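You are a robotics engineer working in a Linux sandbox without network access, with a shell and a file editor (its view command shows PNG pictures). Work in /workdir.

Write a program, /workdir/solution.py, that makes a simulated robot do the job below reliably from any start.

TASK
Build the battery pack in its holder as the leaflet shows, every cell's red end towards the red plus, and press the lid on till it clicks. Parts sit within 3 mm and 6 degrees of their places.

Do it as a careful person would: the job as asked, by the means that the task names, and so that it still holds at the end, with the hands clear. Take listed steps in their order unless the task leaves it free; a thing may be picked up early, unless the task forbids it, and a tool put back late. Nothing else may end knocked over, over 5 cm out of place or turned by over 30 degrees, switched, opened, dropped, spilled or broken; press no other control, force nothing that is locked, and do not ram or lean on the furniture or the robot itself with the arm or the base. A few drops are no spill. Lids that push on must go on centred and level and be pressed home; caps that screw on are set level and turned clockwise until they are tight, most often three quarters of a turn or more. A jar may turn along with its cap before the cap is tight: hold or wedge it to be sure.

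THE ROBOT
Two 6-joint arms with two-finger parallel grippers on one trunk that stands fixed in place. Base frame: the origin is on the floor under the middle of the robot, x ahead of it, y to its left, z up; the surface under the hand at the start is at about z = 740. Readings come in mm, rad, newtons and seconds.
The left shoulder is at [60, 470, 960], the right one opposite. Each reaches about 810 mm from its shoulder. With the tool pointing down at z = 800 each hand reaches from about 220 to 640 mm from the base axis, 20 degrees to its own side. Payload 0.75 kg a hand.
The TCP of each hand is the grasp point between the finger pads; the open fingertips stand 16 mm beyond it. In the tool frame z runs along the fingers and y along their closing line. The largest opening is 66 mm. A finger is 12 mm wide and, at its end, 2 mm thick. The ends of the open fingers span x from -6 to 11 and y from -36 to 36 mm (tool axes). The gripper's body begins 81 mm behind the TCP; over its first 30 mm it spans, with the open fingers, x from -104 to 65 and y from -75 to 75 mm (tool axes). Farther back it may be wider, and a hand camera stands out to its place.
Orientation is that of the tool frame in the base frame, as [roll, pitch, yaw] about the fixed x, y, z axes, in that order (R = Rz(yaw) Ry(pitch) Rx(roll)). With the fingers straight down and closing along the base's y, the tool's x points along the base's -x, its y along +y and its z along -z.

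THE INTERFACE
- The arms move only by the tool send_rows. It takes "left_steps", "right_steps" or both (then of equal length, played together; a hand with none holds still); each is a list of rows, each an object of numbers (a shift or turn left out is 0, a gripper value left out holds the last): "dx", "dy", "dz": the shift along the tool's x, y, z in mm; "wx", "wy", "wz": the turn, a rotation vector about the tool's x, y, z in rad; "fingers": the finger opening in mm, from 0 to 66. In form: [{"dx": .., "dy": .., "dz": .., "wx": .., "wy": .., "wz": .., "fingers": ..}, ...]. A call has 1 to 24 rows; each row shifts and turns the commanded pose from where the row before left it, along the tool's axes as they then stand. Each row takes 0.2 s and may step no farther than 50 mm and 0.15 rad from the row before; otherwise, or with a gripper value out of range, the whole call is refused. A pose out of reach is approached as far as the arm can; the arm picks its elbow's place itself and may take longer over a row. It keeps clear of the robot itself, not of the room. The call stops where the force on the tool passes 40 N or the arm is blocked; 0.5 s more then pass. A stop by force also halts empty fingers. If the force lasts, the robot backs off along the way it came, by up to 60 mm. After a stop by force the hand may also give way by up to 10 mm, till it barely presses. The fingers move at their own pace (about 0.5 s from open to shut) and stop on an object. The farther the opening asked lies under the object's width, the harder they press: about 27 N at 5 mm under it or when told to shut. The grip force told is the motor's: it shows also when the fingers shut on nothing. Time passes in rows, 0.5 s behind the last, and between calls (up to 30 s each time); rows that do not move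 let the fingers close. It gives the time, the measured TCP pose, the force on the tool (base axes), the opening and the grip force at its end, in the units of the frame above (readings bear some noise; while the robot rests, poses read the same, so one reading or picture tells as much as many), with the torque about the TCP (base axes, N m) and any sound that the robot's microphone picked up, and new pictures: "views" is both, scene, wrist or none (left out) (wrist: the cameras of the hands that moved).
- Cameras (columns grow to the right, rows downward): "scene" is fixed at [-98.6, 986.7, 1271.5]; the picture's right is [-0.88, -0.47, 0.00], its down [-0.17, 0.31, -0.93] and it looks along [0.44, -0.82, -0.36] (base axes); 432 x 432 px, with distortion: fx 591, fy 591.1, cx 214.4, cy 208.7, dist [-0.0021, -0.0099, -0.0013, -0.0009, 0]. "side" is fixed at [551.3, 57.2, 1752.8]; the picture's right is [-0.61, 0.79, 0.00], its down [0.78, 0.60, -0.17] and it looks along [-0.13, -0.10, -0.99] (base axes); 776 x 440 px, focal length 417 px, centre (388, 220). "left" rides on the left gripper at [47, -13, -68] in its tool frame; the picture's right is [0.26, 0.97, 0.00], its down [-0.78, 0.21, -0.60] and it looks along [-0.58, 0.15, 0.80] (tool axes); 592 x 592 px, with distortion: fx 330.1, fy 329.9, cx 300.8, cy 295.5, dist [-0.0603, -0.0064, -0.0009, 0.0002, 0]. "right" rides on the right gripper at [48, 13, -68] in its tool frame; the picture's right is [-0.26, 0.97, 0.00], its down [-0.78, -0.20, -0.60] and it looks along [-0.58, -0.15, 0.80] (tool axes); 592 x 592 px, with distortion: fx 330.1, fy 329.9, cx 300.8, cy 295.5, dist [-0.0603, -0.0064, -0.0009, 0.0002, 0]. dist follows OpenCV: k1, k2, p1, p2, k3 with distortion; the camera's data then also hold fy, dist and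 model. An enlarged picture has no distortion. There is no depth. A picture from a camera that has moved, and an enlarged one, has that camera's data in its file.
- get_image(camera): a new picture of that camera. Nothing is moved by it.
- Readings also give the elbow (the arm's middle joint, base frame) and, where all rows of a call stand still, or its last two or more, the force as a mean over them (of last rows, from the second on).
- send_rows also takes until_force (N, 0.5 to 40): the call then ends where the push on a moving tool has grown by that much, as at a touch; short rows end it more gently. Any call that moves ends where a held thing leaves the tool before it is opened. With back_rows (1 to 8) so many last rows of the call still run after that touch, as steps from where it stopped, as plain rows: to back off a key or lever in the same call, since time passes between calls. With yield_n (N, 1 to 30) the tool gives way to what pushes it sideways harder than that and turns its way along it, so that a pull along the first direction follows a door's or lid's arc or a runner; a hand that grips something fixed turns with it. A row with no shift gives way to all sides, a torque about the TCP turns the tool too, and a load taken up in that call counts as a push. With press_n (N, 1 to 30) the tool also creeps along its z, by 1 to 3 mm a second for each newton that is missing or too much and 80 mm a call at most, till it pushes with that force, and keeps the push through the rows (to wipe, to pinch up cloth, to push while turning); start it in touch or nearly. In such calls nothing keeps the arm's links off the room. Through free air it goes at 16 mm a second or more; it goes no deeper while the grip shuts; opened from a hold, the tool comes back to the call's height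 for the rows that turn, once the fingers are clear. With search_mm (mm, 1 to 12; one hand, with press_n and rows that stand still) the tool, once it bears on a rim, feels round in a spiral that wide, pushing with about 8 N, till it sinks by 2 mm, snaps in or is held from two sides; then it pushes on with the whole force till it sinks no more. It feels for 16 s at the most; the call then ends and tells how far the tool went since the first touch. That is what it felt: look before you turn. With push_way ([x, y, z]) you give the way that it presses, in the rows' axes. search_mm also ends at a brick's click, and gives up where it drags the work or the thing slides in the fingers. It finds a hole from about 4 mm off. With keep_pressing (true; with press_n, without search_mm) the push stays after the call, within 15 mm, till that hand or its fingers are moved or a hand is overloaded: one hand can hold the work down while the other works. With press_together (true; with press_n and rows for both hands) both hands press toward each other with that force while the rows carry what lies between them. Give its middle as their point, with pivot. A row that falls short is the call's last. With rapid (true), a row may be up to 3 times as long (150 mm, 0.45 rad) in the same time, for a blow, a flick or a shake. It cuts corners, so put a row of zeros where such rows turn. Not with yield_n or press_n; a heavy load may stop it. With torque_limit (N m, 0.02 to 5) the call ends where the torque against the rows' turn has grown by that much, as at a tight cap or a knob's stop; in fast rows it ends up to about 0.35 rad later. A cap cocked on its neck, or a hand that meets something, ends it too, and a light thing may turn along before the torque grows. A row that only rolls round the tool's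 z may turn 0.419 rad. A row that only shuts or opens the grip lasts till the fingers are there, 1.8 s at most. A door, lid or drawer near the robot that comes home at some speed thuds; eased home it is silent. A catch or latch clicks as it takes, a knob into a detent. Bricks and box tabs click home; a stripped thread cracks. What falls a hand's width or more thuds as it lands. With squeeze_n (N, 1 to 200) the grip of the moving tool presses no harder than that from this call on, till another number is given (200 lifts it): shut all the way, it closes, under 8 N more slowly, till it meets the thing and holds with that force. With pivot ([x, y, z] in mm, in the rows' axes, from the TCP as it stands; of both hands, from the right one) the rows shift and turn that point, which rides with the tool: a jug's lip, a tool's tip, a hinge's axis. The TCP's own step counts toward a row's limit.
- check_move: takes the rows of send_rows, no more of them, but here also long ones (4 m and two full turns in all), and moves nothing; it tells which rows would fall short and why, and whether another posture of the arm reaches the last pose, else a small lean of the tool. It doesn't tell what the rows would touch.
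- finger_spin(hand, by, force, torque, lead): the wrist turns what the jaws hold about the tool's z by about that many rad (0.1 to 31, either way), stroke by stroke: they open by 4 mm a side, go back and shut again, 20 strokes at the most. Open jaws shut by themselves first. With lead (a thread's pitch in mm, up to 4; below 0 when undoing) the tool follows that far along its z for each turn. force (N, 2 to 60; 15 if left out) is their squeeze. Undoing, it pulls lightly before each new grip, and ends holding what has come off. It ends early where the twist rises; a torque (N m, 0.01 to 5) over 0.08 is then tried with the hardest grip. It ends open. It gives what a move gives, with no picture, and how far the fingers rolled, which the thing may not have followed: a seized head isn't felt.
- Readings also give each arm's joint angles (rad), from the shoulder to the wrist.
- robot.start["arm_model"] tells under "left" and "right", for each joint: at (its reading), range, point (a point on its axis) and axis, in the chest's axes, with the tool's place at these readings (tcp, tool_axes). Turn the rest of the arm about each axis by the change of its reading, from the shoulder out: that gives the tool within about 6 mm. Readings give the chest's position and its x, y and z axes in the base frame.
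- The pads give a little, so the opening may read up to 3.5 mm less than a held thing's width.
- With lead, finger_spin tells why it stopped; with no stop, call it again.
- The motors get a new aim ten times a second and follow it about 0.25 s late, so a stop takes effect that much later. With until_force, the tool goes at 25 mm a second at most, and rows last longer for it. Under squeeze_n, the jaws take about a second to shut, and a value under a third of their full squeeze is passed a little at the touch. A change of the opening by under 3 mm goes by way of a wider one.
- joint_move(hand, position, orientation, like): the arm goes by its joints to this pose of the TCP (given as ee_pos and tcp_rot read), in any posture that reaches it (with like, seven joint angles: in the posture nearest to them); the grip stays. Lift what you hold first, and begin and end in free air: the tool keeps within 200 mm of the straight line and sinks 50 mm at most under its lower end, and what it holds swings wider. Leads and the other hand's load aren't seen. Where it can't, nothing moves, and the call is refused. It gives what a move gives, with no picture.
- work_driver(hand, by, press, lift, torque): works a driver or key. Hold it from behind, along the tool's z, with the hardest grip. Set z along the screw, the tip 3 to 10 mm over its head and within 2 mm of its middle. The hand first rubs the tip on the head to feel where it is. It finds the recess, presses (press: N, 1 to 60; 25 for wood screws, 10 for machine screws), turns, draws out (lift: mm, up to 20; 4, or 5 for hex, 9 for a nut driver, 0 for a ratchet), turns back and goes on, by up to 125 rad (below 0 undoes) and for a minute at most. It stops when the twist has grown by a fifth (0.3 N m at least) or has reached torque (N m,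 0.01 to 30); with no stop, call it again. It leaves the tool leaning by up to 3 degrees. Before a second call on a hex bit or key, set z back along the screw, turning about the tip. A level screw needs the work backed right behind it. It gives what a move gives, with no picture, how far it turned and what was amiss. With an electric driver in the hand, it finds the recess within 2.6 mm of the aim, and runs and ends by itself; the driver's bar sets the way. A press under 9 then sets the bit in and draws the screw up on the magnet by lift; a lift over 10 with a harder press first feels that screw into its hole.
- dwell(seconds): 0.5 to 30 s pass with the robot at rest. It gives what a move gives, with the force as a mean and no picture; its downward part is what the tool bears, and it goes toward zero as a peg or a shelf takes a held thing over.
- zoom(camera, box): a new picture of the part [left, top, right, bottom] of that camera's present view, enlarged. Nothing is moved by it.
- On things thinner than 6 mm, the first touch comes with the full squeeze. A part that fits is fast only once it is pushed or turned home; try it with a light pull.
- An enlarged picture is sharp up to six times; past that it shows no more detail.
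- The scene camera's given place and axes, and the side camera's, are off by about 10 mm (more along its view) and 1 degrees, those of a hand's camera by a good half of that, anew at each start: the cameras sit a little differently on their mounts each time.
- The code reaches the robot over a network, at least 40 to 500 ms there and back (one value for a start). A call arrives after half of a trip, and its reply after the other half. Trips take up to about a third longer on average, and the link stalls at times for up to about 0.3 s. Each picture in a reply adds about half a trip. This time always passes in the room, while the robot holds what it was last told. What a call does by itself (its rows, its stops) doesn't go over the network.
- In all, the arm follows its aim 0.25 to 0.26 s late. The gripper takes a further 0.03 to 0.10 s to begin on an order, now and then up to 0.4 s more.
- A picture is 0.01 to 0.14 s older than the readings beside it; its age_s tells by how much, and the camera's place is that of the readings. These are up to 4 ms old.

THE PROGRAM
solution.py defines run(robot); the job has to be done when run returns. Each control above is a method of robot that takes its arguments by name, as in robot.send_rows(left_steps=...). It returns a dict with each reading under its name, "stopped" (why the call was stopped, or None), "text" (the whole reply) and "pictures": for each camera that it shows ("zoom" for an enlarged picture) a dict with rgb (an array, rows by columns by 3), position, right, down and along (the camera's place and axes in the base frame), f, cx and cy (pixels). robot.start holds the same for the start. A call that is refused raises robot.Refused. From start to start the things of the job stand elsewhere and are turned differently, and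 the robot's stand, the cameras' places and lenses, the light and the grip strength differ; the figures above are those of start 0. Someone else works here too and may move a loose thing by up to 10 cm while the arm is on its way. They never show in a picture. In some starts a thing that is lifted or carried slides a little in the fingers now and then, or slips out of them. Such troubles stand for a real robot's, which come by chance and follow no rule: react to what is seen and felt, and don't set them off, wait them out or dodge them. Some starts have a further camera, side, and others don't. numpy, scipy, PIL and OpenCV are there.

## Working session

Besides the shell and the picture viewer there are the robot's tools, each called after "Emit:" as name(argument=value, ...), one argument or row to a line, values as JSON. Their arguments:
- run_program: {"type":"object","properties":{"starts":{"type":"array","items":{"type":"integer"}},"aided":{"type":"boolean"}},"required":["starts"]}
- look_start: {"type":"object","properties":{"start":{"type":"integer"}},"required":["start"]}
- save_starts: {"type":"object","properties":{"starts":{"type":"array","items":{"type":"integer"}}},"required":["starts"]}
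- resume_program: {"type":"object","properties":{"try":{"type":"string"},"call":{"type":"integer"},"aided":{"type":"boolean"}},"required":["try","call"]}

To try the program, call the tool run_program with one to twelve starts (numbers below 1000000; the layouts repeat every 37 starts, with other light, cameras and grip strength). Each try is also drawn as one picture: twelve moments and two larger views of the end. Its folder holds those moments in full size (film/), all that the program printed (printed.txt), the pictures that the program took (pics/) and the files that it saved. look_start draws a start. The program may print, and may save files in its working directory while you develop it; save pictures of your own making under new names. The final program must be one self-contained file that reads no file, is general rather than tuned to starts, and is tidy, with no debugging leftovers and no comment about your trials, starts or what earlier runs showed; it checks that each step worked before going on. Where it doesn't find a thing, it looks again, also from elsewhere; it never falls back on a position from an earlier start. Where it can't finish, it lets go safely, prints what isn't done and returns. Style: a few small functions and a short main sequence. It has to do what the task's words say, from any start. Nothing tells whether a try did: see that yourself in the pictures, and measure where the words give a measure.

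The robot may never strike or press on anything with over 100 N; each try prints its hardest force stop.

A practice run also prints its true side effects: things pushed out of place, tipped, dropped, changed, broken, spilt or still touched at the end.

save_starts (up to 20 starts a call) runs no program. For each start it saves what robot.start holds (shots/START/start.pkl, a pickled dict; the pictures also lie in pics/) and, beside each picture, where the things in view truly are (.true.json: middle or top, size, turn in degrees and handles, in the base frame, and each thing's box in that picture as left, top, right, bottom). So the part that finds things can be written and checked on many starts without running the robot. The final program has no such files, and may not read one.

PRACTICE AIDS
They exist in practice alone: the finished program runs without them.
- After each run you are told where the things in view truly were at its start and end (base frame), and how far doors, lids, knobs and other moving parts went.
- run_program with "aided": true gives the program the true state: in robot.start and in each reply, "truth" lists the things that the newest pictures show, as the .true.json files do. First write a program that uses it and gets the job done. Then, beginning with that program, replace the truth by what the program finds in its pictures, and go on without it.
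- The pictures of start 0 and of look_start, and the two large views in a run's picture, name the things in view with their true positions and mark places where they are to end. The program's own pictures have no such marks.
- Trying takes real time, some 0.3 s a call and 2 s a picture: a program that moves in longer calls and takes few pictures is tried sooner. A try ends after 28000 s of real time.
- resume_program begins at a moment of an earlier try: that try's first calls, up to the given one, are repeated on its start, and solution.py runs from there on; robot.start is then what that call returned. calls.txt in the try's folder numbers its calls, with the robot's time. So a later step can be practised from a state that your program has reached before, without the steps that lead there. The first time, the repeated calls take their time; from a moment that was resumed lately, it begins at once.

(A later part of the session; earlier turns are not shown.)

```bash
cd /workdir; cat src/c_sight.py src/d_world.py
```

```text
# ---------------------------------------------------------------- pictures

BLOOM = .5


class Picture:
    """A hand camera's picture with its lens; points are in the camera's own axes."""

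    def __init__(self, data):
        self.rgb = cv2.GaussianBlur(data["rgb"].astype("f4"), (0, 0), .6)
        self.focal = np.array([data["f"], data.get("fy", data["f"])])
        self.centre = np.array([data["cx"], data["cy"]])
        self.lens = data.get("dist", np.zeros(5))
        self.size = np.array(self.rgb.shape[1::-1])

    def pixels(self, points):
        x, y = np.moveaxis(points[..., :2] / np.maximum(points[..., 2:], 1), -1, 0)
        k1, k2, p1, p2, k3 = self.lens
        r2 = np.minimum(x * x + y * y, 2.2)
        gain = 1 + r2 * (k1 + r2 * (k2 + r2 * k3))
        bent = np.stack([x * gain + 2 * p1 * x * y + p2 * (r2 + 2 * x * x),
                         y * gain + 2 * p2 * x * y + p1 * (r2 + 2 * y * y)], -1)
        return self.centre + self.focal * bent

    def shows(self, pixels, border=4):
        return ((pixels > border) & (pixels < self.size - border)).all(-1)

    def colours(self, pixels):
        flat = pixels.reshape(len(pixels), -1, 2).astype("f4")
        found = cv2.remap(self.rgb, flat, None, cv2.INTER_LINEAR, borderMode=cv2.BORDER_REPLICATE)
        return found.reshape(pixels.shape[:-1] + (3,))


def quality(rgb, look):
    """How much a colour has of a look; a step of 1 is a plain edge."""
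    total = rgb.sum(-1) + 40
    red, green, blue = np.moveaxis(rgb, -1, 0) / total
    if look in ("light", "dark"):
        return np.log(total) * (5 if look == "light" else -5)
    if look == "beige":
        return 14 * (blue - red) - 5 * np.log(.8 * np.median(total) / total).clip(0)
    if look == "vivid":
        return 14 * np.maximum(green - red, red - green - .25).clip(-.03, .15)
    if look == "white":
        return 5 * np.log(rgb[..., 2] + 15)
    if look == "green":
        return 15 * (green - red).clip(.01)
    return 15 * {"red": red - green, "blue": blue - red, "gold": red - blue}[look]


def visible_edges(shape, place):
    """(start, end, look) of the edges that face a camera; the inside is to their left."""
    eye = inverse(place)[:3, 3]
    for edges, look in shape.edges:
        towards = eye - edges[:, 0]
        for start, end, _ in edges[(towards * edges[:, 2]).sum(1) > .12 * length(towards)]:
            yield start, end, look
    for corners, look in shape.outlines:
        seen = carry(place, corners)
        if seen[:, 2].min() > 5:
            hull = corners[ConvexHull(seen[:, :2] / seen[:, 2:]).vertices[::-1]]
            for start, end in zip(hull, np.roll(hull, -1, 0)):
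                yield start, end, look


def hidden(points, shape, place, margin):
    """Which points, given in camera axes, lie behind a shape."""
    back = inverse(place)
    eye, rays = back[:3, 3], points @ back[:3, :3].T
    behind = np.zeros(len(points), bool)
    for faces in shape.faces:
        slope = rays @ faces[:, :3].T + 1e-9
        meet = (margin - faces[:, 3] - faces[:, :3] @ eye) / slope
        enter = np.where(slope < 0, meet, 0).max(1)
        behind |= enter < np.where(slope > 0, meet, 1).min(1).clip(None, 1)
    return behind


class Strokes:
    """Short pieces of a shape's edges, with the colour steps found across each of them.

    The few pieces at the ends of a long part are worth more than those of its sides.
    """

    def __init__(self, picture, shape, place, covers, spread):
        pieces, looks = [np.zeros((0, 2, 3))], []
        step = max(5.0, length(place[:3, 3]) / 30)
        for start, end, look in visible_edges(shape, place):
            stops = np.linspace(start, end, int(length(end - start) / step) + 2)
            pieces.append(np.stack([stops[:-1], stops[1:]], 1))
            looks += [look] * (len(stops) - 1)
        pieces = np.concatenate(pieces)
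        seen = carry(place, pieces)
        ends = picture.pixels(seen)
        keep = picture.shows(ends).all(1) & (length(ends[:, 1] - ends[:, 0]) > 1.5)
        keep &= ~hidden(seen.mean(1), shape, place, -.3)
        for other, other_place, margin in covers:
            keep &= ~hidden(seen.reshape(-1, 3), other, other_place, margin).reshape(-1, 2).any(1)
        self.points, self.looks, ends = pieces[keep].mean(1), np.array(looks)[keep], ends[keep]
        self.span = ends[:, 1] - ends[:, 0]
        self.size = length(self.span).clip(None, 12) / 12
        run = abs(pieces[keep, 1] - pieces[keep, 0])
        crosswise = run[:, 0] < .5 * length(run)
        scarcity = self.size[~crosswise].sum() / (2 * self.size[crosswise].sum() + 1e-9)
        self.worth = self.size * np.where(crosswise, np.clip(scarcity, 1, 4), 1)
        self.inward = self.span[:, ::-1] * (1, -1) / length(self.span)[:, None]
        self.middle = picture.pixels(carry(place, self.points))
        moved = [picture.pixels(carry(place @ nudge(twist), self.points)) for twist in 1e-5 * np.eye(6)]
        self.slopes = np.c_[((moved - self.middle) * self.inward).sum(-1).T / 1e-5, np.ones(len(self.points))]
        if len(self.points):
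            doubt = np.sqrt(((self.slopes @ spread) * self.slopes).sum(1))
            self.find_steps(picture, np.clip(2.5 * np.quantile(doubt, .9) + 3, 4, 30))

    def find_steps(self, picture, reach, count=5):
        offsets = np.arange(-int(reach) - 2, int(reach) + 2.1, .5)
        line = self.middle[:, None] + np.linspace(-.35, .35, 5)[:, None] * self.span[:, None]
        grid = line[:, :, None] + offsets[:, None] * self.inward[:, None, None]
        profile = picture.colours(grid).mean(1)
        slope = length(np.gradient(profile, axis=1))
        before, here, after = slope[:, 2:-4], slope[:, 3:-3], slope[:, 4:-2]
        peak = (here > before) & (here >= after)
        where = offsets[3:-3] + .25 * (after - before) / np.maximum(2 * here - before - after, 1e-6)
        inner, outer = profile[:, 6:], profile[:, :-6]
        step = .3 * np.tanh(10 * length(inner - outer) / (length(inner + outer) + 40))
        for look in set(self.looks):
            rows = self.looks == look
            wanted = np.tanh(quality(inner[rows], look) - quality(outer[rows], look))
            step[rows] = np.maximum(step[rows], wanted)
        power = step * peak
        best = np.argsort(-power, axis=1)[:, :count]
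        self.steps, self.power = (np.take_along_axis(a, best, 1) for a in (where * peak, power))

    def pull(self, shifts, blur):
        """Where each stroke is drawn to, and how hard, when it stands at these shifts."""
        draw = self.power * np.exp(-.5 * ((self.steps - shifts[..., None]) / blur) ** 2) + 1e-9
        sharp = draw ** 2
        return (sharp * self.steps).sum(-1) / sharp.sum(-1), draw.max(-1)

    def settle(self, centre, spread, tries):
        """The twist that lays the strokes on colour steps best, from many beginnings."""
        root = np.linalg.cholesky(spread + 1e-12 * np.eye(7))
        slopes, base = self.slopes @ root, self.slopes @ centre
        guess = np.random.default_rng(0).normal(size=(tries, 7)) * (np.arange(tries) > 0)[:, None]
        shifts = (base + guess @ slopes.T) * (tries > 1)
        for blur in (3, 2.2, 1.6, 1.2, 1, .8, .8) if tries > 1 else (1, .8, .8):
            target, draw = self.pull(shifts, blur)
            weighted = (draw * self.worth / blur ** 2)[..., None] * slopes
            system = np.eye(7) + weighted.transpose(0, 2, 1) @ slopes
            guess = np.linalg.solve(system, weighted.transpose(0, 2, 1) @ (target - base)[..., None])[..., 0]
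            shifts = base + guess @ slopes.T
        score = self.pull(shifts, .8)[1] @ self.worth - .15 * (guess ** 2).sum(1)
        return centre + root @ guess[score.argmax()]


class Sighting:
    """A shape matched to a picture: its place in camera axes, and how well it is known.

    Beside the six numbers of the place, a seventh lets all edges lie a little inward or outward.
    """

    def __init__(self, picture, shape, place, spread, covers):
        spread = block_diag(spread, BLOOM ** 2)
        expected, window, self.support, self.amount = place, spread, 0.0, 0.0
        for tries in (120, 1, 1):
            self.place = place
            strokes = Strokes(picture, shape, place, covers, window)
            if strokes.size.sum() < 1.5:
                return
            twist = strokes.settle(np.r_[between(place, expected), 0], spread, tries)
            place, window = place @ nudge(twist[:6]), 0 * spread
        target, draw = strokes.pull(strokes.slopes @ twist, .8)
        self.amount = strokes.size.sum()
        self.support = draw @ strokes.worth / strokes.worth.sum()
        weighted = (draw * strokes.size / .8 ** 2)[:, None] * strokes.slopes
        firmness, drive = weighted.T @ strokes.slopes, weighted.T @ target
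        shared = firmness[:6, 6] / (firmness[6, 6] + BLOOM ** -2)
        self.firmness, self.drive = firmness[:6, :6] - np.outer(shared, firmness[6, :6]), drive[:6] - shared * drive[6]
        self.strokes, self.twist = strokes, twist


def right_way_round(picture, shape, place):
    """From -1 to 1: whether a shape's marks show where they should, not at the other end."""
    points, look = shape.marks
    here, there = (picture.pixels(carry(place, points * flip)) for flip in ((1, 1, 1), (-1, -1, 1)))
    both = picture.shows(here) & picture.shows(there)
    if both.any():
        ours, theirs = (quality(picture.colours(p[None, both]), look).mean() for p in (here, there))
        return np.tanh(2 * (ours - max(theirs, 1.5 if look == "red" else -np.inf)))
    for pixels, hint in ((here, .2), (there, -.2)):
        if look == "red" and picture.shows(pixels).all():
            return hint * np.sign(quality(picture.colours(pixels[None]), look).mean() - 1.5)
    return 0.0


def plan_view(picture, camera, centre, reach, grain, covers):
    """A level square around a point as seen from above, and where it is really in view."""
    steps = np.arange(-int(reach / grain), int(reach / grain) + 1) * grain
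    x, y = np.meshgrid(steps, steps)
    points = carry(inverse(camera), np.stack([x, y, 0 * x], -1) + centre)
    pixels = picture.pixels(points)
    coarse = points[::4, ::4]
    covered = np.zeros(coarse.shape[:2], bool)
    for shape, place, margin in covers:
        covered |= hidden(coarse.reshape(-1, 3), shape, place, margin).reshape(covered.shape)
    free = cv2.resize((~covered).astype("u1"), x.shape, interpolation=cv2.INTER_NEAREST) > 0
    return picture.colours(pixels), free & picture.shows(pixels) & (points[..., 2] > 30)


def patches(picture, camera, patch, centre, reach, covers, count):
    """Level poses, the best first, where a rectangle of this look stands out near a point."""
    long, wide, height, look = patch
    grain = max(1, wide / 30)
    rgb, free = plan_view(picture, camera, np.add(centre, (0, 0, height)), reach + long / 2, grain, covers)
    if free.sum() < 2 * long * wide / grain ** 2:
        return []
    values = np.zeros(free.shape, "f4")
    values[free] = quality(rgb[free], look)
    values[free] -= np.median(values[free])
    third, width, strip = (2 * int(v / grain / 2) + 1 for v in (long / 3, wide, max(3, wide / 4)))
    aside, beyond = (width + strip) // 2 + 1, (3 * third + strip) // 2 + 2
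    middle, hits = (len(free) - 1) / 2, []
    for yaw in np.linspace(0, np.pi, int(np.pi * long / max(4.5, wide / 2)), endpoint=False):
        turn = cv2.getRotationMatrix2D((middle, middle), yaw / DEG, 1)
        turned = cv2.warpAffine(values, turn, free.shape)
        inside, flank, end = (cv2.blur(turned, size) for size in ((third, width), (third, strip), (strip, width)))
        flanks = np.roll(flank, aside, 0), np.roll(flank, -aside, 0)
        inside -= .25 * (flanks[0] + flanks[1]) + .5 * np.maximum(*flanks)
        score = np.minimum(inside, np.minimum(np.roll(inside, third, 1), np.roll(inside, -third, 1)))
        end -= .5 * (np.roll(flank, aside, 0) + np.roll(flank, -aside, 0))
        score += .3 * inside - .3 * np.maximum(np.roll(end, beyond, 1), np.roll(end, -beyond, 1)).clip(0)
        for _ in range(count):
            _, best, _, (column, row) = cv2.minMaxLoc(score)
            cv2.rectangle(score, (column - 2 * third, row - aside), (column + 2 * third, row + aside), -9, -1)
            shift = spin(2, yaw) @ ((column - middle) * grain, (row - middle) * grain, 0)
            if best > .3 and length(shift) < reach:
                hits.append((best, pose(*(centre + shift), yaw)))
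    kept = []
    for _, hit in sorted(hits, key=lambda hit: -hit[0]):
        apart = [abs(carry(inverse(other), hit[:3, 3])[:2]) / (long, max(wide, 12)) for other in kept]
        if len(kept) < count and all(gap.max() > .6 for gap in apart):
            kept.append(hit)
    return kept


# ---------------------------------------------------------------- the filter

def spread_of(x, y, z, roll, pitch, yaw):
    """A covariance from deviations in mm and degrees."""
    return np.diag([x, y, z, roll * DEG, pitch * DEG, yaw * DEG]) ** 2


SHAPE_DOUBT = spread_of(.15, .15, .15, .08, .08, .08)


class Filter:
    """A Kalman filter over the small errors of all frames, six numbers for each."""

    def __init__(self):
        self.frames, self.spread = [], np.zeros((0, 0))

    def add(self, frame):
        self.frames.append(frame)
        self.spread = np.pad(self.spread, (0, 6))
        return slice(len(self.spread) - 6, len(self.spread))

    def link(self, camera, thing):
        """How the errors move a thing, in its own axes, as a camera sees it."""
        return adjoint(inverse(thing.place())) @ (thing.motion() - camera.motion())

    def doubt(self, camera, thing):
        link = self.link(camera, thing)
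        return link @ self.spread @ link.T

    def weigh(self, change, spread, camera, thing, sighting):
        """A change of the errors and their spread, with one more sighting weighed in."""
        soften = np.linalg.inv(np.eye(6) + sighting.firmness @ SHAPE_DOUBT)
        link = self.link(camera, thing)
        miss = between(sighting.place, inverse(camera.place()) @ thing.place()) + link @ change
        shared = spread @ link.T
        gain = shared @ np.linalg.inv(np.eye(6) + soften @ sighting.firmness @ link @ shared) @ soften
        spread = spread - gain @ sighting.firmness @ shared.T
        return change + gain @ (sighting.drive - sighting.firmness @ miss), (spread + spread.T) / 2

    def adjust(self, change):
        for frame in self.frames:
            frame.adjust(change[frame.slot])

    def learn(self, camera, thing, sighting):
        done = np.zeros(len(self.spread))
        for _ in range(3):
            change, spread = self.weigh(-done, self.spread, camera, thing, sighting)
            self.adjust(change)
            done += change
        self.spread = spread


class Frame:
    """A pose that rides on another frame, or on the ground where it has no parent."""

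    def __init__(self, errors, parent=None, local=None, spread=0.0):
        self.errors, self.slot = errors, errors.add(self)
        self.put(parent, local, spread)

    def put(self, parent, local, spread):
        self.parent = parent
        self.local = self.first = np.eye(4) if local is None else local
        self.errors.spread[self.slot] = self.errors.spread[:, self.slot] = 0
        self.loosen(spread)

    def loosen(self, spread):
        self.errors.spread[self.slot, self.slot] += spread

    def fade(self, keep, spread):
        """Forgets all but a share of an error that wanders about zero."""
        self.local = nudge(keep * between(np.eye(4), self.local))
        self.errors.spread[self.slot] *= keep
        self.errors.spread[:, self.slot] *= keep
        self.loosen((1 - keep ** 2) * spread)

    def adjust(self, twist):
        self.local = self.local @ nudge(twist)

    def strayed(self):
        """All that has been learned of its error."""
        return between(self.first, self.local)

    def place(self):
        return self.parent.place() @ self.local if self.parent else self.local

    def motion(self):
        """The twist, in base axes, that each error of the filter gives this frame."""
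        motion = self.parent.motion() if self.parent else np.zeros((6, len(self.errors.spread)))
        motion[:, self.slot] = adjoint(self.place())
        return motion


class Thing(Frame):
    def __init__(self, errors, kind):
        super().__init__(errors)
        self.kind, self.shape, self.seat = kind, SHAPES[kind], None
        self.known = self.lost = self.seated = False

    def lose(self):
        """Keeps no more than the place where the thing was last."""
        log("LOST", self.kind, fmt(self.place()))  # dev
        self.put(None, self.place(), 0)
        self.known, self.lost, self.seated = False, True, False

    def distance(self, points):
        """How far points are from the thing, as seen from above."""
        local = carry(inverse(self.place()), points)
        return length((local - local.clip(self.shape.low, self.shape.high))[..., :2])
```

```bash
cd /workdir; cat src/e_kin.py src/f_arm.py src/f_world.py
```

```text
# ---------------------------------------------------------------- the arms' build

SIDES = {"left": -1, "right": 1}
UPPER, FORE, HAND = np.array([59.5, 0, 300]), 300.0, 199.7
LOWEST = np.array([-1.6, -1.6, .56, -2.7, .25, -2.95])
HIGHEST = np.array([1.22, 1.18, 2.8, 2.7, 2.1, 2.95])


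def shoulder(side):
    return np.array([60, -470.0 * side, 960])


def chain(side, joints):
    """The tool's pose, and each joint's twist in base axes."""
    turn, place, twists = np.eye(3), shoulder(side), []
    links = (0 * UPPER, UPPER, (0, 0, FORE), 0 * UPPER, 0 * UPPER, (0, 0, HAND))
    for angle, axis, link in zip(joints, (2, 1, 1, 2, 1, 2), links):
        sense = side if axis == 2 else 1
        twists.append((place, sense * turn[:, axis]))
        turn = turn @ spin(axis, sense * angle)
        place = place + turn @ link
    points, axes = np.array(twists).transpose(1, 0, 2)
    return rigid(turn, place), np.c_[np.cross(points, axes), axes].T


def joints_for(side, tools):
    """Joint angles, elbow up, for tool poses; the elbow is past its limit where they are too far."""
    wrist = tools[..., :3, 3] - HAND * tools[..., :3, 2] - shoulder(side)
    upper, kink = length(UPPER), np.arctan2(UPPER[0], UPPER[2])
    bend = np.arccos(np.clip((length(wrist) ** 2 - upper ** 2 - FORE ** 2) / (2 * upper * FORE), -1, .96))
    swing = np.arctan2(wrist[..., 1], wrist[..., 0])
    lift = (np.arctan2(length(wrist[..., :2]), wrist[..., 2]) - kink
            - np.arctan2(FORE * np.sin(bend), upper + FORE * np.cos(bend)))
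    rest = np.swapaxes(spin(2, swing) @ spin(1, lift + bend + kink), -1, -2) @ tools[..., :3, :3]
    return np.stack([side * swing, lift, bend + kink,
                     side * np.arctan2(rest[..., 1, 2], rest[..., 0, 2]),
                     np.arccos(np.clip(rest[..., 2, 2], -1, 1)),
                     side * np.arctan2(rest[..., 2, 1], -rest[..., 2, 0])], -1)


def read_tool(reply, name):
    return rigid(Rotation.from_euler("xyz", reply[name + "_tcp_rot"]).as_matrix(), reply[name + "_ee_pos"])


def read_camera(data):
    axes = Rotation.from_matrix(np.array([data["right"], data["down"], data["along"]]).T)
    return rigid(axes.as_matrix(), data["position"])


class Joints(Frame):
    """The chain of an arm on its stand; its six errors are the offsets of the joint readings."""

    def __init__(self, errors, side, tool):
        foot = adjoint(pose(*shoulder(side)))
        stand = Frame(errors, spread=foot @ spread_of(1.5, 1.5, 1.5, .2, .55, 0) @ foot.T)
        super().__init__(errors, stand, spread=.04 ** 2 * np.eye(6))
        self.side, self.read, self.offset = side, joints_for(side, tool), np.zeros(6)

    def adjust(self, twist):
        self.offset = self.offset + twist

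    def strayed(self):
        return self.offset

    def place_at(self, read):
        return self.parent.place() @ chain(self.side, read + self.offset)[0]

    def reading_for(self, places):
        return joints_for(self.side, inverse(self.parent.place()) @ places) - self.offset

    def place(self):
        return self.place_at(self.read)

    def motion(self):
        motion = self.parent.motion()
        motion[:, self.slot] = adjoint(self.parent.place()) @ chain(self.side, self.read + self.offset)[1]
        return motion

# ---------------------------------------------------------------- moving an arm

SAG = np.array([1, 1.024, 1, 1, 1, 1])
CREEP = np.array([.04, .016, .14, .02, .08, .01])
NUDGES = rigid(np.broadcast_to(np.eye(3), (15 * 15 * 25, 3, 3)), np.mgrid[-7:8, -7:8, -20:5].reshape(3, -1).T)
WEIGHTS = np.array([1, 1, .4, 50, 50, 40])
PLAY = spread_of(.3, .3, .3, .09, .09, .09)
PINCHED = spread_of(1.8, .3, .6, 1.5, 1, .5)
BULK = np.array([[-104, 0, -94], [70, 0, -85], [0, 75, -90], [0, -75, -90], [0, 0, -HAND]])
TRUNK = 200
ROW = ("dx", "dy", "dz", "wx", "wy", "wz")


def slack(joints):
    """How far friction keeps each joint from its aim."""
    return 1e-3 * np.array([3.1, 14.2 + 12.6 * joints[1], 8.7, 2.8, 5.2, 4.2])


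class Arm:
    """An arm with soft joints, which stick within some slack of their aim and creep from there."""

    def __init__(self, world, robot, name):
        self.world, self.robot, self.name, self.side = world, robot, name, SIDES[name]
        tool = read_tool(robot.start, name)
        self.mount = inverse(tool) @ read_camera(robot.start["pictures"][name])
        self.joints = Joints(world.errors, self.side, tool)
        self.tool = Frame(world.errors, self.joints, spread=PLAY)
        self.camera = Frame(world.errors, self.tool, self.mount, spread_of(4, 4, 7, .4, .4, .4))
        self.aim, self.held, self.grips, self.parked, self.failures = self.joints.read, None, None, False, []
        self.note(robot.start)

    def note(self, reply):
        self.stands_at(read_tool(reply, self.name))
        self.reply, self.opening = reply, reply[self.name + "_opening"]
        self.tool.shape = hand_shape(round(self.opening, 1))

    def stands_at(self, tool):
        read = joints_for(self.side, tool)
        self.tool.fade(np.exp(-length(read - self.joints.read) / .8), PLAY)
        self.joints.read = read

    def solve(self, tools):
        """The joint readings at which the tool truly has these poses."""
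        return self.joints.reading_for(tools @ inverse(self.tool.local))

    def strain(self, tools):
        """A cost that grows near the joints' limits and near the trunk, and is endless past them."""
        joints = self.solve(tools)
        trunk = length(carry(tools, BULK)[..., :2]).min(-1, keepdims=True) - TRUNK
        spare = np.concatenate([np.minimum(joints - LOWEST, HIGHEST - joints), trunk / 60], -1)
        return np.where(spare.min(-1) > 0, (1 - spare / .5).clip(0) ** 2 @ (2, 2, 3, 1, 2, 1, 4), np.inf)

    def rows(self, aim):
        for count in itertools.count(1):
            poses = [chain(self.side, joints)[0] for joints in np.linspace(self.aim, aim, count + 1)]
            steps = np.array([between(*pair) for pair in itertools.pairwise(poses)])
            if length(steps[:, :3]).max() < 45 and length(steps[:, 3:]).max() < .14:
                self.aim = aim
                return [dict(zip(ROW, step)) for step in steps.round(6).tolist()]

    def send(self, rows, **options):
        """Plays rows, and tells whether they ran to their end."""
        for first in range(0, len(rows), 24):
            self.note(self.robot.send_rows(**{self.name + "_steps": rows[first:first + 24]}, **options))
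            if self.reply["stopped"]:
                self.aim = self.joints.read
                return False
        return True

    def follow(self, path, free=True):
        """Leads the joints through readings, each aim set beyond them by the slack."""
        rows, last = [], self.joints.read
        start = last  # dev
        for joints in path:
            way = np.sign(joints - last) * (abs(joints - last) > 1.5e-3)
            taut, aim = (np.where(way, (at + way * slack(at)) / SAG, self.aim) for at in (last, joints))
            if abs(taut - self.aim).max() > .008 and abs(joints - last).max() < .08:
                rows += self.rows(taut)
            rows += self.rows(aim)
            last = np.where(way, joints, last)
        ended = self.send(rows)
        log_move(self, start, last, "F", way < 0, way != 0, free)  # dev
        if ended and free:
            miss = (self.joints.read - last) * abs(way)
            self.aim = self.aim + miss - .4 * miss.clip(-.015, .015)
        return ended

    def glide(self, *goals, free=True):
        """Goes straight from pose to pose."""
        poses = []
        for start, goal in itertools.pairwise((self.tool.place(), *goals)):
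            twist = between(start, goal)
            count = int(max(length(twist[:3]), 100 * length(twist[3:])) / 6) + 1
            poses += [start @ nudge(twist * share) for share in np.linspace(0, 1, count + 1)[1:]]
        return self.follow(self.solve(np.array(poses)), free)

    def lift(self, height):
        """Goes straight up; the first stretch may still be in touch with something."""
        start = self.tool.place()
        self.glide(raised(start, 14), free=False)
        self.glide(raised(start, height))

    def shift(self, frame, goal, free=True):
        """Takes a frame on the tool to a pose close by. The aim does not turn, which would jolt the arm."""
        start, room = self.joints.read, slack(self.joints.read)
        effect = adjoint(inverse(frame.place())) @ self.joints.motion()[:, self.joints.slot] * WEIGHTS[:, None]
        aims = joints_for(self.side, NUDGES @ chain(self.side, self.aim)[0])
        pulls = aims * SAG - start
        moves = pulls - (1 - CREEP) * pulls.clip(-room, room)
        unsure = .11 * (pulls.clip(-room, room) - (self.aim * SAG - start).clip(-room, room))
        misses = moves @ effect.T - between(frame.place(), goal) * WEIGHTS
        best = (length(misses) ** 2 + unsure ** 2 @ (effect ** 2).sum(0)).argmin()
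        ended = self.send(self.rows(aims[best]))
        log_move(self, start, start + moves[best], "S", moves[best] < 0, abs(pulls[best]) > room, free, between(goal, frame.place())[:3])  # dev
        if ended and free:
            self.aim = self.aim + np.where(abs(pulls[best]) > room, .7, .3) * (self.joints.read - start - moves[best])

    def square(self, frame, goal, tolerance):
        """Comes down on a pose anew till a frame on the tool is turned like it, to within an angle."""
        for _ in range(4):
            log("square", between(frame.place(), goal) / [1, 1, 1, DEG, DEG, DEG])  # dev
            miss = between(frame.place(), goal)
            if self.reply["stopped"] or length(miss[3:] * (.3, .5, 1)) < tolerance and length(miss[:3]) < 6:
                return
            tool = goal @ inverse(frame.place()) @ self.tool.place()
            self.glide(raised(tool, 7), tool)

    def approach(self, frame, goal, tolerance):
        """Lets a frame on the tool down to a pose in short steps; gives how far off it ends sideways."""
        for _ in range(7):
            miss = frame.place()[:3, 3] - goal[:3, 3]
            if self.reply["stopped"] or miss[2] < 1.2 and (length(miss[:2]) < tolerance or miss[2] < -1.2):
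                break
            self.shift(frame, raised(goal, max(0, miss[2] - 3)))
        return length((frame.place() - goal)[:2, 3])

    def points(self):
        points = hand_points(self.opening)
        if self.held:
            points = np.r_[points, carry(self.held.local, self.held.shape.corners)]
        return points

    def route(self, goal):
        """Tool poses that lead up, over and down to a pose."""
        start, end = self.joints.read, self.solve(goal)
        route = np.linspace(start, end, int(abs(end - start).max() / .09) + 2)
        tools = np.array([self.joints.place_at(joints) for joints in route]) @ self.tool.local
        lifts = maximum_filter1d((55 - self.world.headroom(carry(tools, self.points())).min(1)).clip(0), 3)
        poses = [raised(tools[0], lift) for lift in np.arange(20, lifts[0], 20)]
        poses += [raised(tool, lift) for tool, lift in zip(tools, lifts)]
        return np.array(poses + [raised(goal, lift) for lift in np.arange(0, lifts[-1], 20)[::-1]])

    def travel(self, goal):
        self.parked = False
        for _ in range(3):
            ended = self.follow(self.solve(self.route(goal)))
            if self.held:
                self.check_hold()
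            if ended and length(between(self.tool.place(), goal)[:3]) < 15:
                return
            if not ended:
                self.lift(25)
        self.failures.append(goal)
        raise Setback("an arm is held up")

    def park(self):
        if not self.parked:
            self.travel(pose(290, -400 * self.side, 1000, .3 * self.side) @ DOWN)
            self.parked = True

    def fingers(self, opening):
        if not self.send([{"fingers": float(opening)}]):
            self.send([{"fingers": float(opening)}])

    def grasp(self, thing, grips):
        """Shuts the fingers, which turn a part square to their pads and centre it."""
        self.fingers(0)
        if self.opening > grips.width + 1:
            self.fingers(self.opening + 6)
            raise Setback(f"the fingers closed on more than the {thing.kind}")
        local = inverse(self.tool.place()) @ thing.place() @ grips.axes
        across = np.array([0, np.sign(local[1, 1]), 0])
        along = local[:3, 0] * (1, 0, 1) / length(local[::2, 0])
        turn = np.c_[along, across, np.cross(along, across)]
        pinched = rigid(turn, TIP - turn @ (carry(inverse(local), TIP) * (1, 0, 1)))
        thing.put(self.tool, pinched @ inverse(grips.axes), grips.spread(PINCHED))
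        self.held, self.grips = thing, grips
        log("grasp", thing.kind, self.opening, fmt(inverse(thing.local) @ DOWN), "was", fmt(grips.axes @ inverse(local) @ DOWN))  # dev

    def check_hold(self):
        if self.opening < self.grips.width / 2:
            thing, self.held = self.held, None
            thing.lose()
            raise Setback(f"the {thing.kind} is not in the hand")

# ---------------------------------------------------------------- the table

class World:
    """The things of the job, the two arms, and the room that is left between them."""

    def __init__(self, robot):
        self.errors = Filter()
        kinds = ["holder", "shell", "lid", "board", "connector", "cutout"] + 4 * ["plate"] + 9 * ["cell"]
        self.things = [Thing(self.errors, kind) for kind in kinds]
        self.holder, self.shell, self.lid = self.things[:3]
        self.holder.put(None, pose(500, 0, TABLE, -90 * DEG), spread_of(100, 100, .3, .03, .03, 20))
        for thing in self.things[1:]:
            thing.put(None, self.holder.local @ pose(yaw=90 * DEG * (thing.kind == "plate")), 0)
        self.arms = [Arm(self, robot, name) for name in SIDES]
        self.stands, self.bare, self.busy, self.clicked = [], [], self.arms[0], False

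    def known(self):
        return [thing for thing in self.things if thing.known]

    def loose(self, kinds):
        return [thing for thing in self.known() if thing.kind in kinds and not thing.seated]

    def use(self, arm):
        for other in self.arms:
            if other is not arm:
                other.park()
        self.busy = arm
        return arm

    def headroom(self, points):
        """Heights over the table, over the leaflet behind the holder or the boxes beyond the tray.

        The leaflet is taken to stand close, but behind any spot where the table was seen to be bare.
        """
        back = inverse(self.holder.place())
        along, across, height = np.moveaxis(carry(back, points.reshape(-1, 3)), -1, 0)
        front = 100
        for spot in carry(back, np.reshape(self.bare, (-1, 3))):
            front = np.maximum(front, min(spot[1], 135) + 30 - .2 * abs(along - spot[0]))
        leaflet = np.minimum(1.6 * (across - front), 8 * (along + 160)).clip(0, 280)
        boxes = (8 * (along - 345)).clip(0, 80)
        return (height - np.maximum(leaflet, boxes)).reshape(points.shape[:-1])

    def clearance(self, points, ignored):
        """How far points are from the known things, up to 10 mm. The cutout topples at a touch, so it counts as larger."""
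        flat = points.reshape(-1, 3)
        x, y, z = flat.T.astype("f4", order="C")
        gaps = np.full(len(flat), 10.0)
        for thing in self.known():
            if thing not in ignored:
                corners = carry(thing.place(), thing.shape.corners).astype("f4")
                low, high = corners.min(0) - 10, corners.max(0) + 10
                near = np.flatnonzero((z < high[2]) & (x > low[0]) & (x < high[0]) & (y > low[1]) & (y < high[1]))
                local, margin = carry(inverse(thing.place()), flat[near]).T, 2.5 * (thing.kind == "cutout")
                for faces in thing.shape.faces:
                    gaps[near] = np.minimum(gaps[near], (faces[:, :3] @ local + faces[:, 3:]).max(0) - margin)
        return gaps.reshape(points.shape[:-1])

    def vacant(self, place, margin):
        """Whether a thing may lie here: on the table, and not inside another."""
        middle = place[:3, 3]
        on_table = carry(inverse(self.holder.place()), middle)[1] > -250 and self.headroom(middle) > -60
        return on_table and min(thing.distance(middle) for thing in self.known()) > margin
```

```bash
cd /workdir; cat src/g_look.py src/h_plan.py
```

```text
# ---------------------------------------------------------------- looking

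REST = {"shell": 0, "lid": 0, "plate": 15, "board": 15, "cell": 15, "connector": 9, "cutout": 8.5}
SURE = {"holder": .42, "shell": .45, "lid": .6, "plate": .8, "board": .55, "cell": .55, "connector": .7, "cutout": .87}
ANYWHERE = spread_of(30, 30, 0, 0, 0, 20)


class View:
    """What a hand's camera shows while its arm stands still."""

    def __init__(self, arm):
        data = arm.robot.get_image(camera=arm.name)["pictures"][arm.name]
        arm.stands_at(read_camera(data) @ inverse(arm.mount))
        self.arm, self.world, self.camera, self.picture = arm, arm.world, arm.camera, Picture(data)
        log_view(self)  # dev

    def seen(self, place):
        return inverse(self.camera.place()) @ place

    def covers(self, thing):
        others = [other for other in self.world.known() + [self.arm.tool] if other is not thing]
        return [(other.shape, self.seen(other.place()), 1.0) for other in others]

    def match(self, thing, slack=0.0, shift=np.eye(4)):
        spread = self.world.errors.doubt(self.camera, thing) + slack
        return Sighting(self.picture, thing.shape, self.seen(thing.place() @ shift), spread, self.covers(thing))

    def track(self, thing, least, slack=None, margin=.05):
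        """Refines the place of a thing, which may have shifted by a slack; tells if it is there."""
        best = self.match(thing)
        if slack is not None:
            shifted = self.match(thing, slack)
            if shifted.support > max(least, best.support + margin):
                log("shifted", best.support, shifted.support)  # dev
                thing.loosen(slack)
                best = shifted
        log_sight(self, thing, best, best.support > least)  # dev
        if best.support > least:
            self.world.errors.learn(self.camera, thing, best)
        return best.support > least

    def guess(self, thing, place, spread):
        """A sighting near a pose that was read off this picture, so that only the camera's slant and distance are in doubt."""
        ray = inverse(self.seen(place))[:3, 3] / length(self.seen(place)[:3, 3])
        unseen = block_diag(np.outer(ray, ray), 1, 1, 0) @ adjoint(inverse(place)) @ self.camera.motion()
        spread = spread + unseen @ self.world.errors.spread @ unseen.T
        return Sighting(self.picture, thing.shape, self.seen(place), spread, self.covers(thing))

    def variants(self, thing, sighting):
        """Sightings of a thing turned end for end, and of a long one slid along, beside a first one."""
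        shape, covers, found = thing.shape, self.covers(thing), [sighting]
        long = shape.patch[0]
        if long > 100 and sighting.support > .3:
            spread = spread_of(long / 25, 1, 1, .3, .3, 1)
            slid = [Sighting(self.picture, shape, sighting.place @ pose(x=share * long), spread, covers)
                    for share in (-.3, -.2, -.1, .1, .2, .3)]
            found = [max(found + slid, key=lambda each: each.support * min(each.amount, .8 * sighting.amount))]
        if shape.marks:
            turned = found[0].place @ pose(yaw=np.pi)
            found.append(Sighting(self.picture, shape, turned, spread_of(2, 1.5, 1, .5, .5, 1), covers))
        return found

    def candidates(self, thing, centre, reach, count, upright):
        """Sightings of things of one kind near a point, the best first."""
        shape, found = thing.shape, []
        rough = upright + spread_of(3 + shape.patch[0] / 25, 2 + shape.patch[0] / 50, 0, 0, 0, 2 + 130 / shape.patch[0])
        for hit in patches(self.picture, self.camera.place(), shape.patch, centre, reach, self.covers(thing), count):
            hit = hit @ pose(yaw=np.pi * (np.cos(heading(hit) - heading(thing.place())) < 0))
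            tries = [self.guess(thing, hit @ pose(yaw=turn), rough) for turn in (0, np.pi)[:1 + bool(shape.marks)]]
            tries += self.variants(thing, max(tries, key=lambda sighting: sighting.support))
            for sighting in tries:
                sighting.way = right_way_round(self.picture, shape, sighting.place) if shape.marks else 1
            found.append(max(tries, key=lambda sighting: sighting.support + .3 * sighting.way))
        return sorted(found, key=lambda sighting: -sighting.support)

    def moved(self, thing):
        """Whether a loose thing shows better somewhere else close by than about where it was."""
        place = thing.place()
        found = self.candidates(thing, place[:3, 3], 25, 1, spread_of(0, 0, .7, .5, .5, 0))
        return any(length(between(self.seen(place), each.place)[:2]) > 6
                   and each.support > max(SURE[thing.kind], self.match(thing, MOVED).support + .05) for each in found)

    def find(self, kind, centre, reach=270):
        """Gives a place to each unknown thing of a kind that this picture shows."""
        wanted = [thing for thing in self.world.things if thing.kind == kind and not thing.known]
        unsure = any(thing.lost for thing in wanted) and REST[kind] == 15
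        upright = spread_of(0, 0, 4 if unsure else .7, .5, .5, 0)
        middle = np.r_[centre[:2], TABLE + REST[kind] - 4 * unsure]
        for sighting in self.candidates(wanted[0], middle, reach, len(wanted) + 2, upright) if wanted else []:
            place = self.camera.place() @ sighting.place
            plain = sighting.support > SURE[kind] and sighting.amount > 4 and sighting.way > .3
            ends = carry(sighting.place, np.outer((-1, 1), (min(SHAPES[kind].high[0], 55), 0, 0)))
            plain = plain and self.picture.shows(self.picture.pixels(ends), 20).all()
            plain = plain and self.world.vacant(place, 15 if kind in ("plate", "cell") else 5)
            log_sight(self, wanted[0] if wanted else kind, sighting, plain)  # dev
            if wanted and plain:
                thing = wanted.pop(0)
                thing.put(None, pose(*place[:2, 3], middle[2], heading(place)), ANYWHERE + upright)
                self.world.errors.learn(self.camera, thing, sighting)
                thing.known = True
                if kind in ("connector", "cutout", "cell") and not thing.lost:
                    self.world.bare.append(thing.place()[:3, 3])


VIEW_TURNS = np.array([spin(2, yaw * DEG) @ spin(0, roll * DEG) @ spin(1, pitch * DEG) @ DOWN[:3, :3]
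                       for yaw in range(0, 360, 20) for roll in (-30, -15, 0, 15, 30)
                       for pitch in (-30, -15, 0, 15, 30, 45)])


def viewpoints(arm, point, distance):
    """Tool poses that have a point above the fingers in the picture, with a cost for each."""
    ray = arm.mount[:3, :3] @ (0, -.37, .93)
    tools = rigid(VIEW_TURNS, point - VIEW_TURNS @ (arm.mount[:3, 3] + distance * ray))
    cost = arm.strain(tools) + 8 * (1 + (VIEW_TURNS @ ray)[:, 2])
    cost[arm.world.headroom(carry(tools, arm.points())).min(1) < 50] = np.inf
    return tools, cost


def look_from(arm, tool):
    """The view from a pose; None where the arm does not get there."""
    try:
        arm.world.use(arm).travel(tool)
    except Setback:
        return None
    return View(arm)


def look_at(world, point, distance, arms):
    """Takes the arm that has the easiest view of a point there."""
    choices = []
    for arm in arms:
        tools, cost = viewpoints(arm, point, distance)
        cost += .3 * length(arm.solve(tools) - arm.joints.read) + .5 * arm.parked
        choices.append((cost.min(), arm, tools[cost.argmin()]))
    cost, arm, tool = min(choices, key=lambda choice: choice[0])
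    return look_from(arm, tool) if cost < np.inf else None


def meet_fingers(arm):
    """Sightings of the fingers' outlines at two openings, which tell where the camera sits; or none."""
    pictures = []
    for opening in (42, 66):
        arm.fingers(opening)
        pictures.append((View(arm).picture, arm.tool.shape))
    spread = adjoint(arm.mount) @ spread_of(2, 2, 3, .4, .4, .4) @ adjoint(arm.mount).T
    fits = []
    for shift in itertools.product(range(-9, 10, 6), range(-9, 10, 6), range(-14, 15, 7)):
        first = Sighting(*pictures[1], inverse(arm.mount @ pose(*shift)), spread, [])
        fits.append((first, Sighting(*pictures[0], first.place, spread / 50, [])))
    best = max(fits, key=lambda pair: pair[0].support + pair[1].support)
    log("fingers", [g.support for g in best], between(arm.mount, inverse(best[0].place)) / [1, 1, 1, DEG, DEG, DEG])  # dev
    return best if best[0].support + best[1].support > 1.4 else ()


class Calibration:
    """Sightings of the fingers and of the holder, to which the arms' errors are fitted all at once."""

    def __init__(self, world):
        self.world, self.errors, self.spread, self.notes = world, world.errors, world.errors.spread.copy(), []

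    def fit(self):
        """Gives how far each sighting then lies from what is believed."""
        now = {arm: arm.joints.read for arm in self.world.arms}
        for _ in range(4):
            back = -np.concatenate([frame.strayed() for frame in self.errors.frames])
            change, spread, misses = back.copy(), self.spread.copy(), []
            for arm, read, thing, sighting in self.notes:
                arm.joints.read, slot = read, arm.tool.slot
                change[slot], spread[slot], spread[:, slot], spread[slot, slot] = back[slot], 0, 0, PLAY
                change, spread = self.errors.weigh(change, spread, arm.camera, thing, sighting)
                believed = inverse(arm.camera.place()) @ thing.place()
                misses.append(length(between(sighting.place, believed)[:3]) * (thing is self.world.holder))
            self.errors.adjust(change)
        self.errors.spread = spread
        for arm, read in now.items():
            arm.joints.read = read
        return np.array(misses)

    def add(self, arm, thing, sighting):
        """Takes a sighting in, and drops those that are faint beside it or do not fit the rest."""
        self.notes.append((arm, arm.joints.read, thing, sighting))
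        best = max(note[3].support for note in self.notes if note[:3:2] == (arm, thing))
        self.notes = [note for note in self.notes if note[:3:2] != (arm, thing) or note[3].support > .77 * best]
        misses = self.fit()
        log("misses", misses)  # dev
        if self.count(arm) > 3 and misses.max() > 2:
            del self.notes[misses.argmax()]
            self.fit()

    def count(self, arm):
        return sum(note[:3:2] == (arm, self.world.holder) for note in self.notes)

    def see_holder(self, view, centre, reach):
        holder = self.world.holder
        found = [each for each in view.candidates(holder, centre, reach, 2, spread_of(0, 0, .3, .1, .1, 0))
                 if each.way > 0 or holder.known and each.place[:3, 0] @ view.seen(holder.place())[:3, 0] > .9]
        if holder.known:
            found.append(view.match(holder, spread_of(8, 8, 4, 1, 1, 1.5)))
        for sighting in sorted(found, key=lambda sighting: -sighting.support)[:1]:
            log_sight(view, holder, sighting, sighting.support > SURE["holder"])  # dev
            if sighting.support > SURE["holder"]:
                self.add(view.arm, holder, sighting)
                holder.known = True

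    def meet(self, arm):
        """Finds fingers and holder with an arm whose errors are not known yet."""
        fingers = ()
        for shift in ((0, 0), (0, 80), (0, -80), (60, 0), (-60, 0), (50, 120), (50, -120)):
            centre = self.world.holder.place()[:3, 3] + (*shift, 0)
            view = look_at(self.world, centre, 330, [arm])
            if view and not fingers:
                fingers = meet_fingers(arm)
                for sighting in fingers:
                    self.add(arm, arm.tool, sighting)
                view = View(arm)
            if view and fingers:
                self.see_holder(view, centre, 200)
            if self.count(arm):
                return
        raise Trouble("the holder was not found")

    def learn(self, arm):
        """Looks at the holder from many sides."""
        self.meet(arm)
        visited = [arm.joints.read]
        for distance in 2 * (300, 260, 230, 280, 220, 250):
            centre = self.world.holder.place()[:3, 3]
            tools, cost = viewpoints(arm, centre, distance)
            apart = length((arm.solve(tools)[:, None] - visited) * (1, 1, 1, 1, 1.5, .5)).min(1)
            if view := look_from(arm, tools[(cost - 2.5 * apart.clip(None, .6 * len(visited))).argmin()]):
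                self.see_holder(view, centre, 70)
            visited.append(arm.joints.read)
            if self.count(arm) == 7:
                return
        if self.count(arm) < 5:
            raise Trouble("the arms could not be calibrated")


SPOTS = ((-140, 0), (-30, 250), (-190, 250), (170, 240), (90, 40), (110, 380), (-110, 370), (260, 290),
         (-20, -270), (-130, -270), (60, -270), (-170, 120), (60, 150), (-170, -130))


def survey(world):
    """Looks where things were last, and then all over the table, till all parts are known."""
    spots = [(np.r_[thing.place()[:2, 3], TABLE], 260) for thing in world.things if thing.lost and not thing.known]
    spots += [(world.holder.place()[:3, 3] + (*spot, 0), distance) for distance in (320, 250) for spot in SPOTS]
    for spot, distance in spots:
        missing = [kind for kind in REST if any(thing.kind == kind and not thing.known for thing in world.things)]
        if not missing:
            return
        view = look_at(world, spot, distance, world.arms)
        for kind in missing if view else []:
            if world.shell.known or kind == "shell":
                view.find(kind, spot)

# ---------------------------------------------------------------- planning

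class Grips:
    """Ways to hold a kind of part, as tool poses in its axes with a cost for each.

    The fingers close across a width about the line y = middle, or crosswise to
    that, and reach down to one of some heights, up to a shift along the part.
    The hand may lean by the pitch of a grip, and may roll about a pivot height:
    the part then turns with the pads, and is let go at such an end pose about its seat.
    """

    def __init__(self, kind, width, lows, shift, roll, pivot, middle=0.0, crosswise=False):
        self.width, self.spare = width, 4 if kind == "cell" else 9
        self.axes = pose(y=middle, yaw=90 * DEG * crosswise)
        long, high = SHAPES[kind].high[int(crosswise)], SHAPES[kind].high[2]
        ways = []
        for face, pitch, share, low in itertools.product((0, 180), range(-49, 57, 7), np.linspace(-1, 1, 5), lows):
            tool = pose(share * shift, 0, low + 5.1 * abs(np.sin(pitch * DEG)), pitch=pitch * DEG) @ DOWN @ pose(*-TIP)
            end = carry(inverse(tool), np.array([-long, 0, high]))
            unseen = end[0] > 47 + .05 * (end[2] + 68) or end[0] < 14
            cost = (pitch - 20) ** 2 / 700 + share ** 2 + unseen + 3 * crosswise
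            ways.append((self.axes @ pose(yaw=face * DEG) @ tool, cost, high - low))
        self.poses, self.costs, overlaps = map(np.array, zip(*ways))
        shares = np.array([0, -.5, .5, -1, 1])
        rises = width / 2 * abs(np.sin(shares * roll * DEG)) * (kind != "cell")
        self.rolls, leans = (np.array([self.axes @ pose(z=height + rise, roll=share * roll * DEG) @ pose(z=-height)
                                       for share, rise in zip(shares, rises)]) @ inverse(self.axes)
                             for height in (pivot, 0 if kind == "cell" else SHAPES[kind].low[2]))
        self.risks = 3 * shares ** 2 + 3 * (5 + 2 * rises - overlaps[:, None]).clip(0) ** 2
        turns = (0, np.pi) if kind in ("connector", "cutout") else (0,)
        drops = (5, 7, 9) if kind == "cell" else (0,)
        rolls = list(zip(leans, shares))[:1 if kind in ("shell", "lid") else None]
        ends = [(pose(z=drop, yaw=turn) @ roll, 3 * share ** 2 + .4 * (drop - drops[0]))
                for roll, share in rolls for turn in turns for drop in drops]
        self.ends, self.end_costs = map(np.array, zip(*ends))
        self.slid = self.spread(spread_of(1 if kind == "lid" else 3, .3, 3, 1, 5, .5))

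    def spread(self, spread):
        """A spread about the pads' plane, in the part's axes."""
        return adjoint(self.axes) @ spread @ adjoint(self.axes).T


GRIPS = {"shell": [Grips("shell", 24.5, [4.5], 20, 8, 8, middle=-LANE / 2)],
         "plate": [Grips("plate", 2, [2.3], 18, 6, -5)],
         "board": [Grips("board", 3, [1.3], 42, 8, -5)],
         "connector": [Grips("connector", 18, [2.3, -1, -4], 6, 20, -6), Grips("connector", 30, [-4], 2, 12, -6, crosswise=True)],
         "cutout": [Grips("cutout", 10, [2.3, -.7, -3.5], 2, 20, -6), Grips("cutout", 20, [-3.5], 0, 16, -6, crosswise=True)],
         "cell": [Grips("cell", 18.2, [-3.8], 16, 16, 0)],
         "lid": [Grips("lid", 13.8, [19], 50, 12, 22)]}
RELAY = 5.0
Way = collections.namedtuple("Way", "cost taking thing arm grips grip direct")


def ease(arm, places, grips, opening, ignored):
    """The cost of holding a part at each of some places with each of some grips."""
    tools = places[:, None] @ grips
    costs = arm.strain(tools) + .2 * arm.strain(raised(tools, 35))
    reached = costs < np.inf
    points = carry(tools[reached], hand_points(opening))
    things, table = arm.world.clearance(points, ignored), arm.world.headroom(points)
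    fingers = np.minimum(things, table)[:, :FINGER_POINTS]
    body = np.minimum(things - 8, table - 18)[:, FINGER_POINTS:] / 2
    gaps = np.minimum(fingers.min(1), body.min(1))
    costs[reached] += np.where(gaps > -3, 3 * (1 - gaps).clip(0) ** 2, np.inf)
    for failed in arm.failures:
        apart = length(carry(tools, BULK) - carry(failed, BULK)).max(-1)
        costs += 6 * np.exp(-(apart / 45) ** 2)
    return costs


def stopovers(world, loose):
    """Poses in front of the holder where one of some like parts can be put down, and a cost for each."""
    shape, front = loose[0].shape, world.holder.place()[0, 3]
    places = np.array([pose(front - back, y, TABLE - shape.low[2], yaw * DEG) for back in (110, 135, 160)
                       for y in range(-75, 76, 25) for yaw in range(0, 360, 20)])
    line = carry(places, np.linspace((shape.low[0], 0, 0), (shape.high[0], 0, 0), 7))
    gaps = [other.distance(line) for other in world.known() if [other] != loose]
    gaps += [length((line - stand)[..., :2]) - 45 for stand in world.stands] + [250 - (front - line[..., 0])]
    room = np.min(gaps, (0, 2)) - shape.high[1]
    return places, ((28 - room) / 8).clip(0) ** 2


def plan(world, loose, seat, relay):
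    """The best way to bring one of some like parts to a seat, and the stopovers with the cost of going on from each."""
    stops, crowding = stopovers(world, loose)
    holds, setting, resting, ways = list(itertools.product(world.arms, GRIPS[loose[0].kind])), {}, {}, []
    for arm, grips in holds:
        ending = ease(arm, seat @ grips.ends, grips.poses, grips.width + grips.spare, loose).T + grips.end_costs
        setting[arm, grips] = ending.min(1)
        resting[arm, grips] = ease(arm, stops, grips.poses, grips.width + 10, loose) + grips.costs
    onward = crowding + np.min([(resting[hold] + setting[hold]).min(1) for hold in holds], 0)
    for (arm, grips), thing in itertools.product(holds, loose):
        taking = ease(arm, thing.place() @ grips.rolls, grips.poses, grips.width + 8, [thing]).T + grips.risks
        by_table = relay + (resting[arm, grips].T + onward).min(1)
        for direct, rest in ((True, setting[arm, grips] + grips.costs), (False, by_table)):
            total = taking + rest[:, None]
            grip, roll = np.unravel_index(total.argmin(), total.shape)
            ways.append(Way(total.min(), taking[grip, roll], thing, arm, grips, grips.rolls[roll] @ grips.poses[grip], direct))
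    return min(ways, key=lambda way: way.cost), (stops, onward)
```

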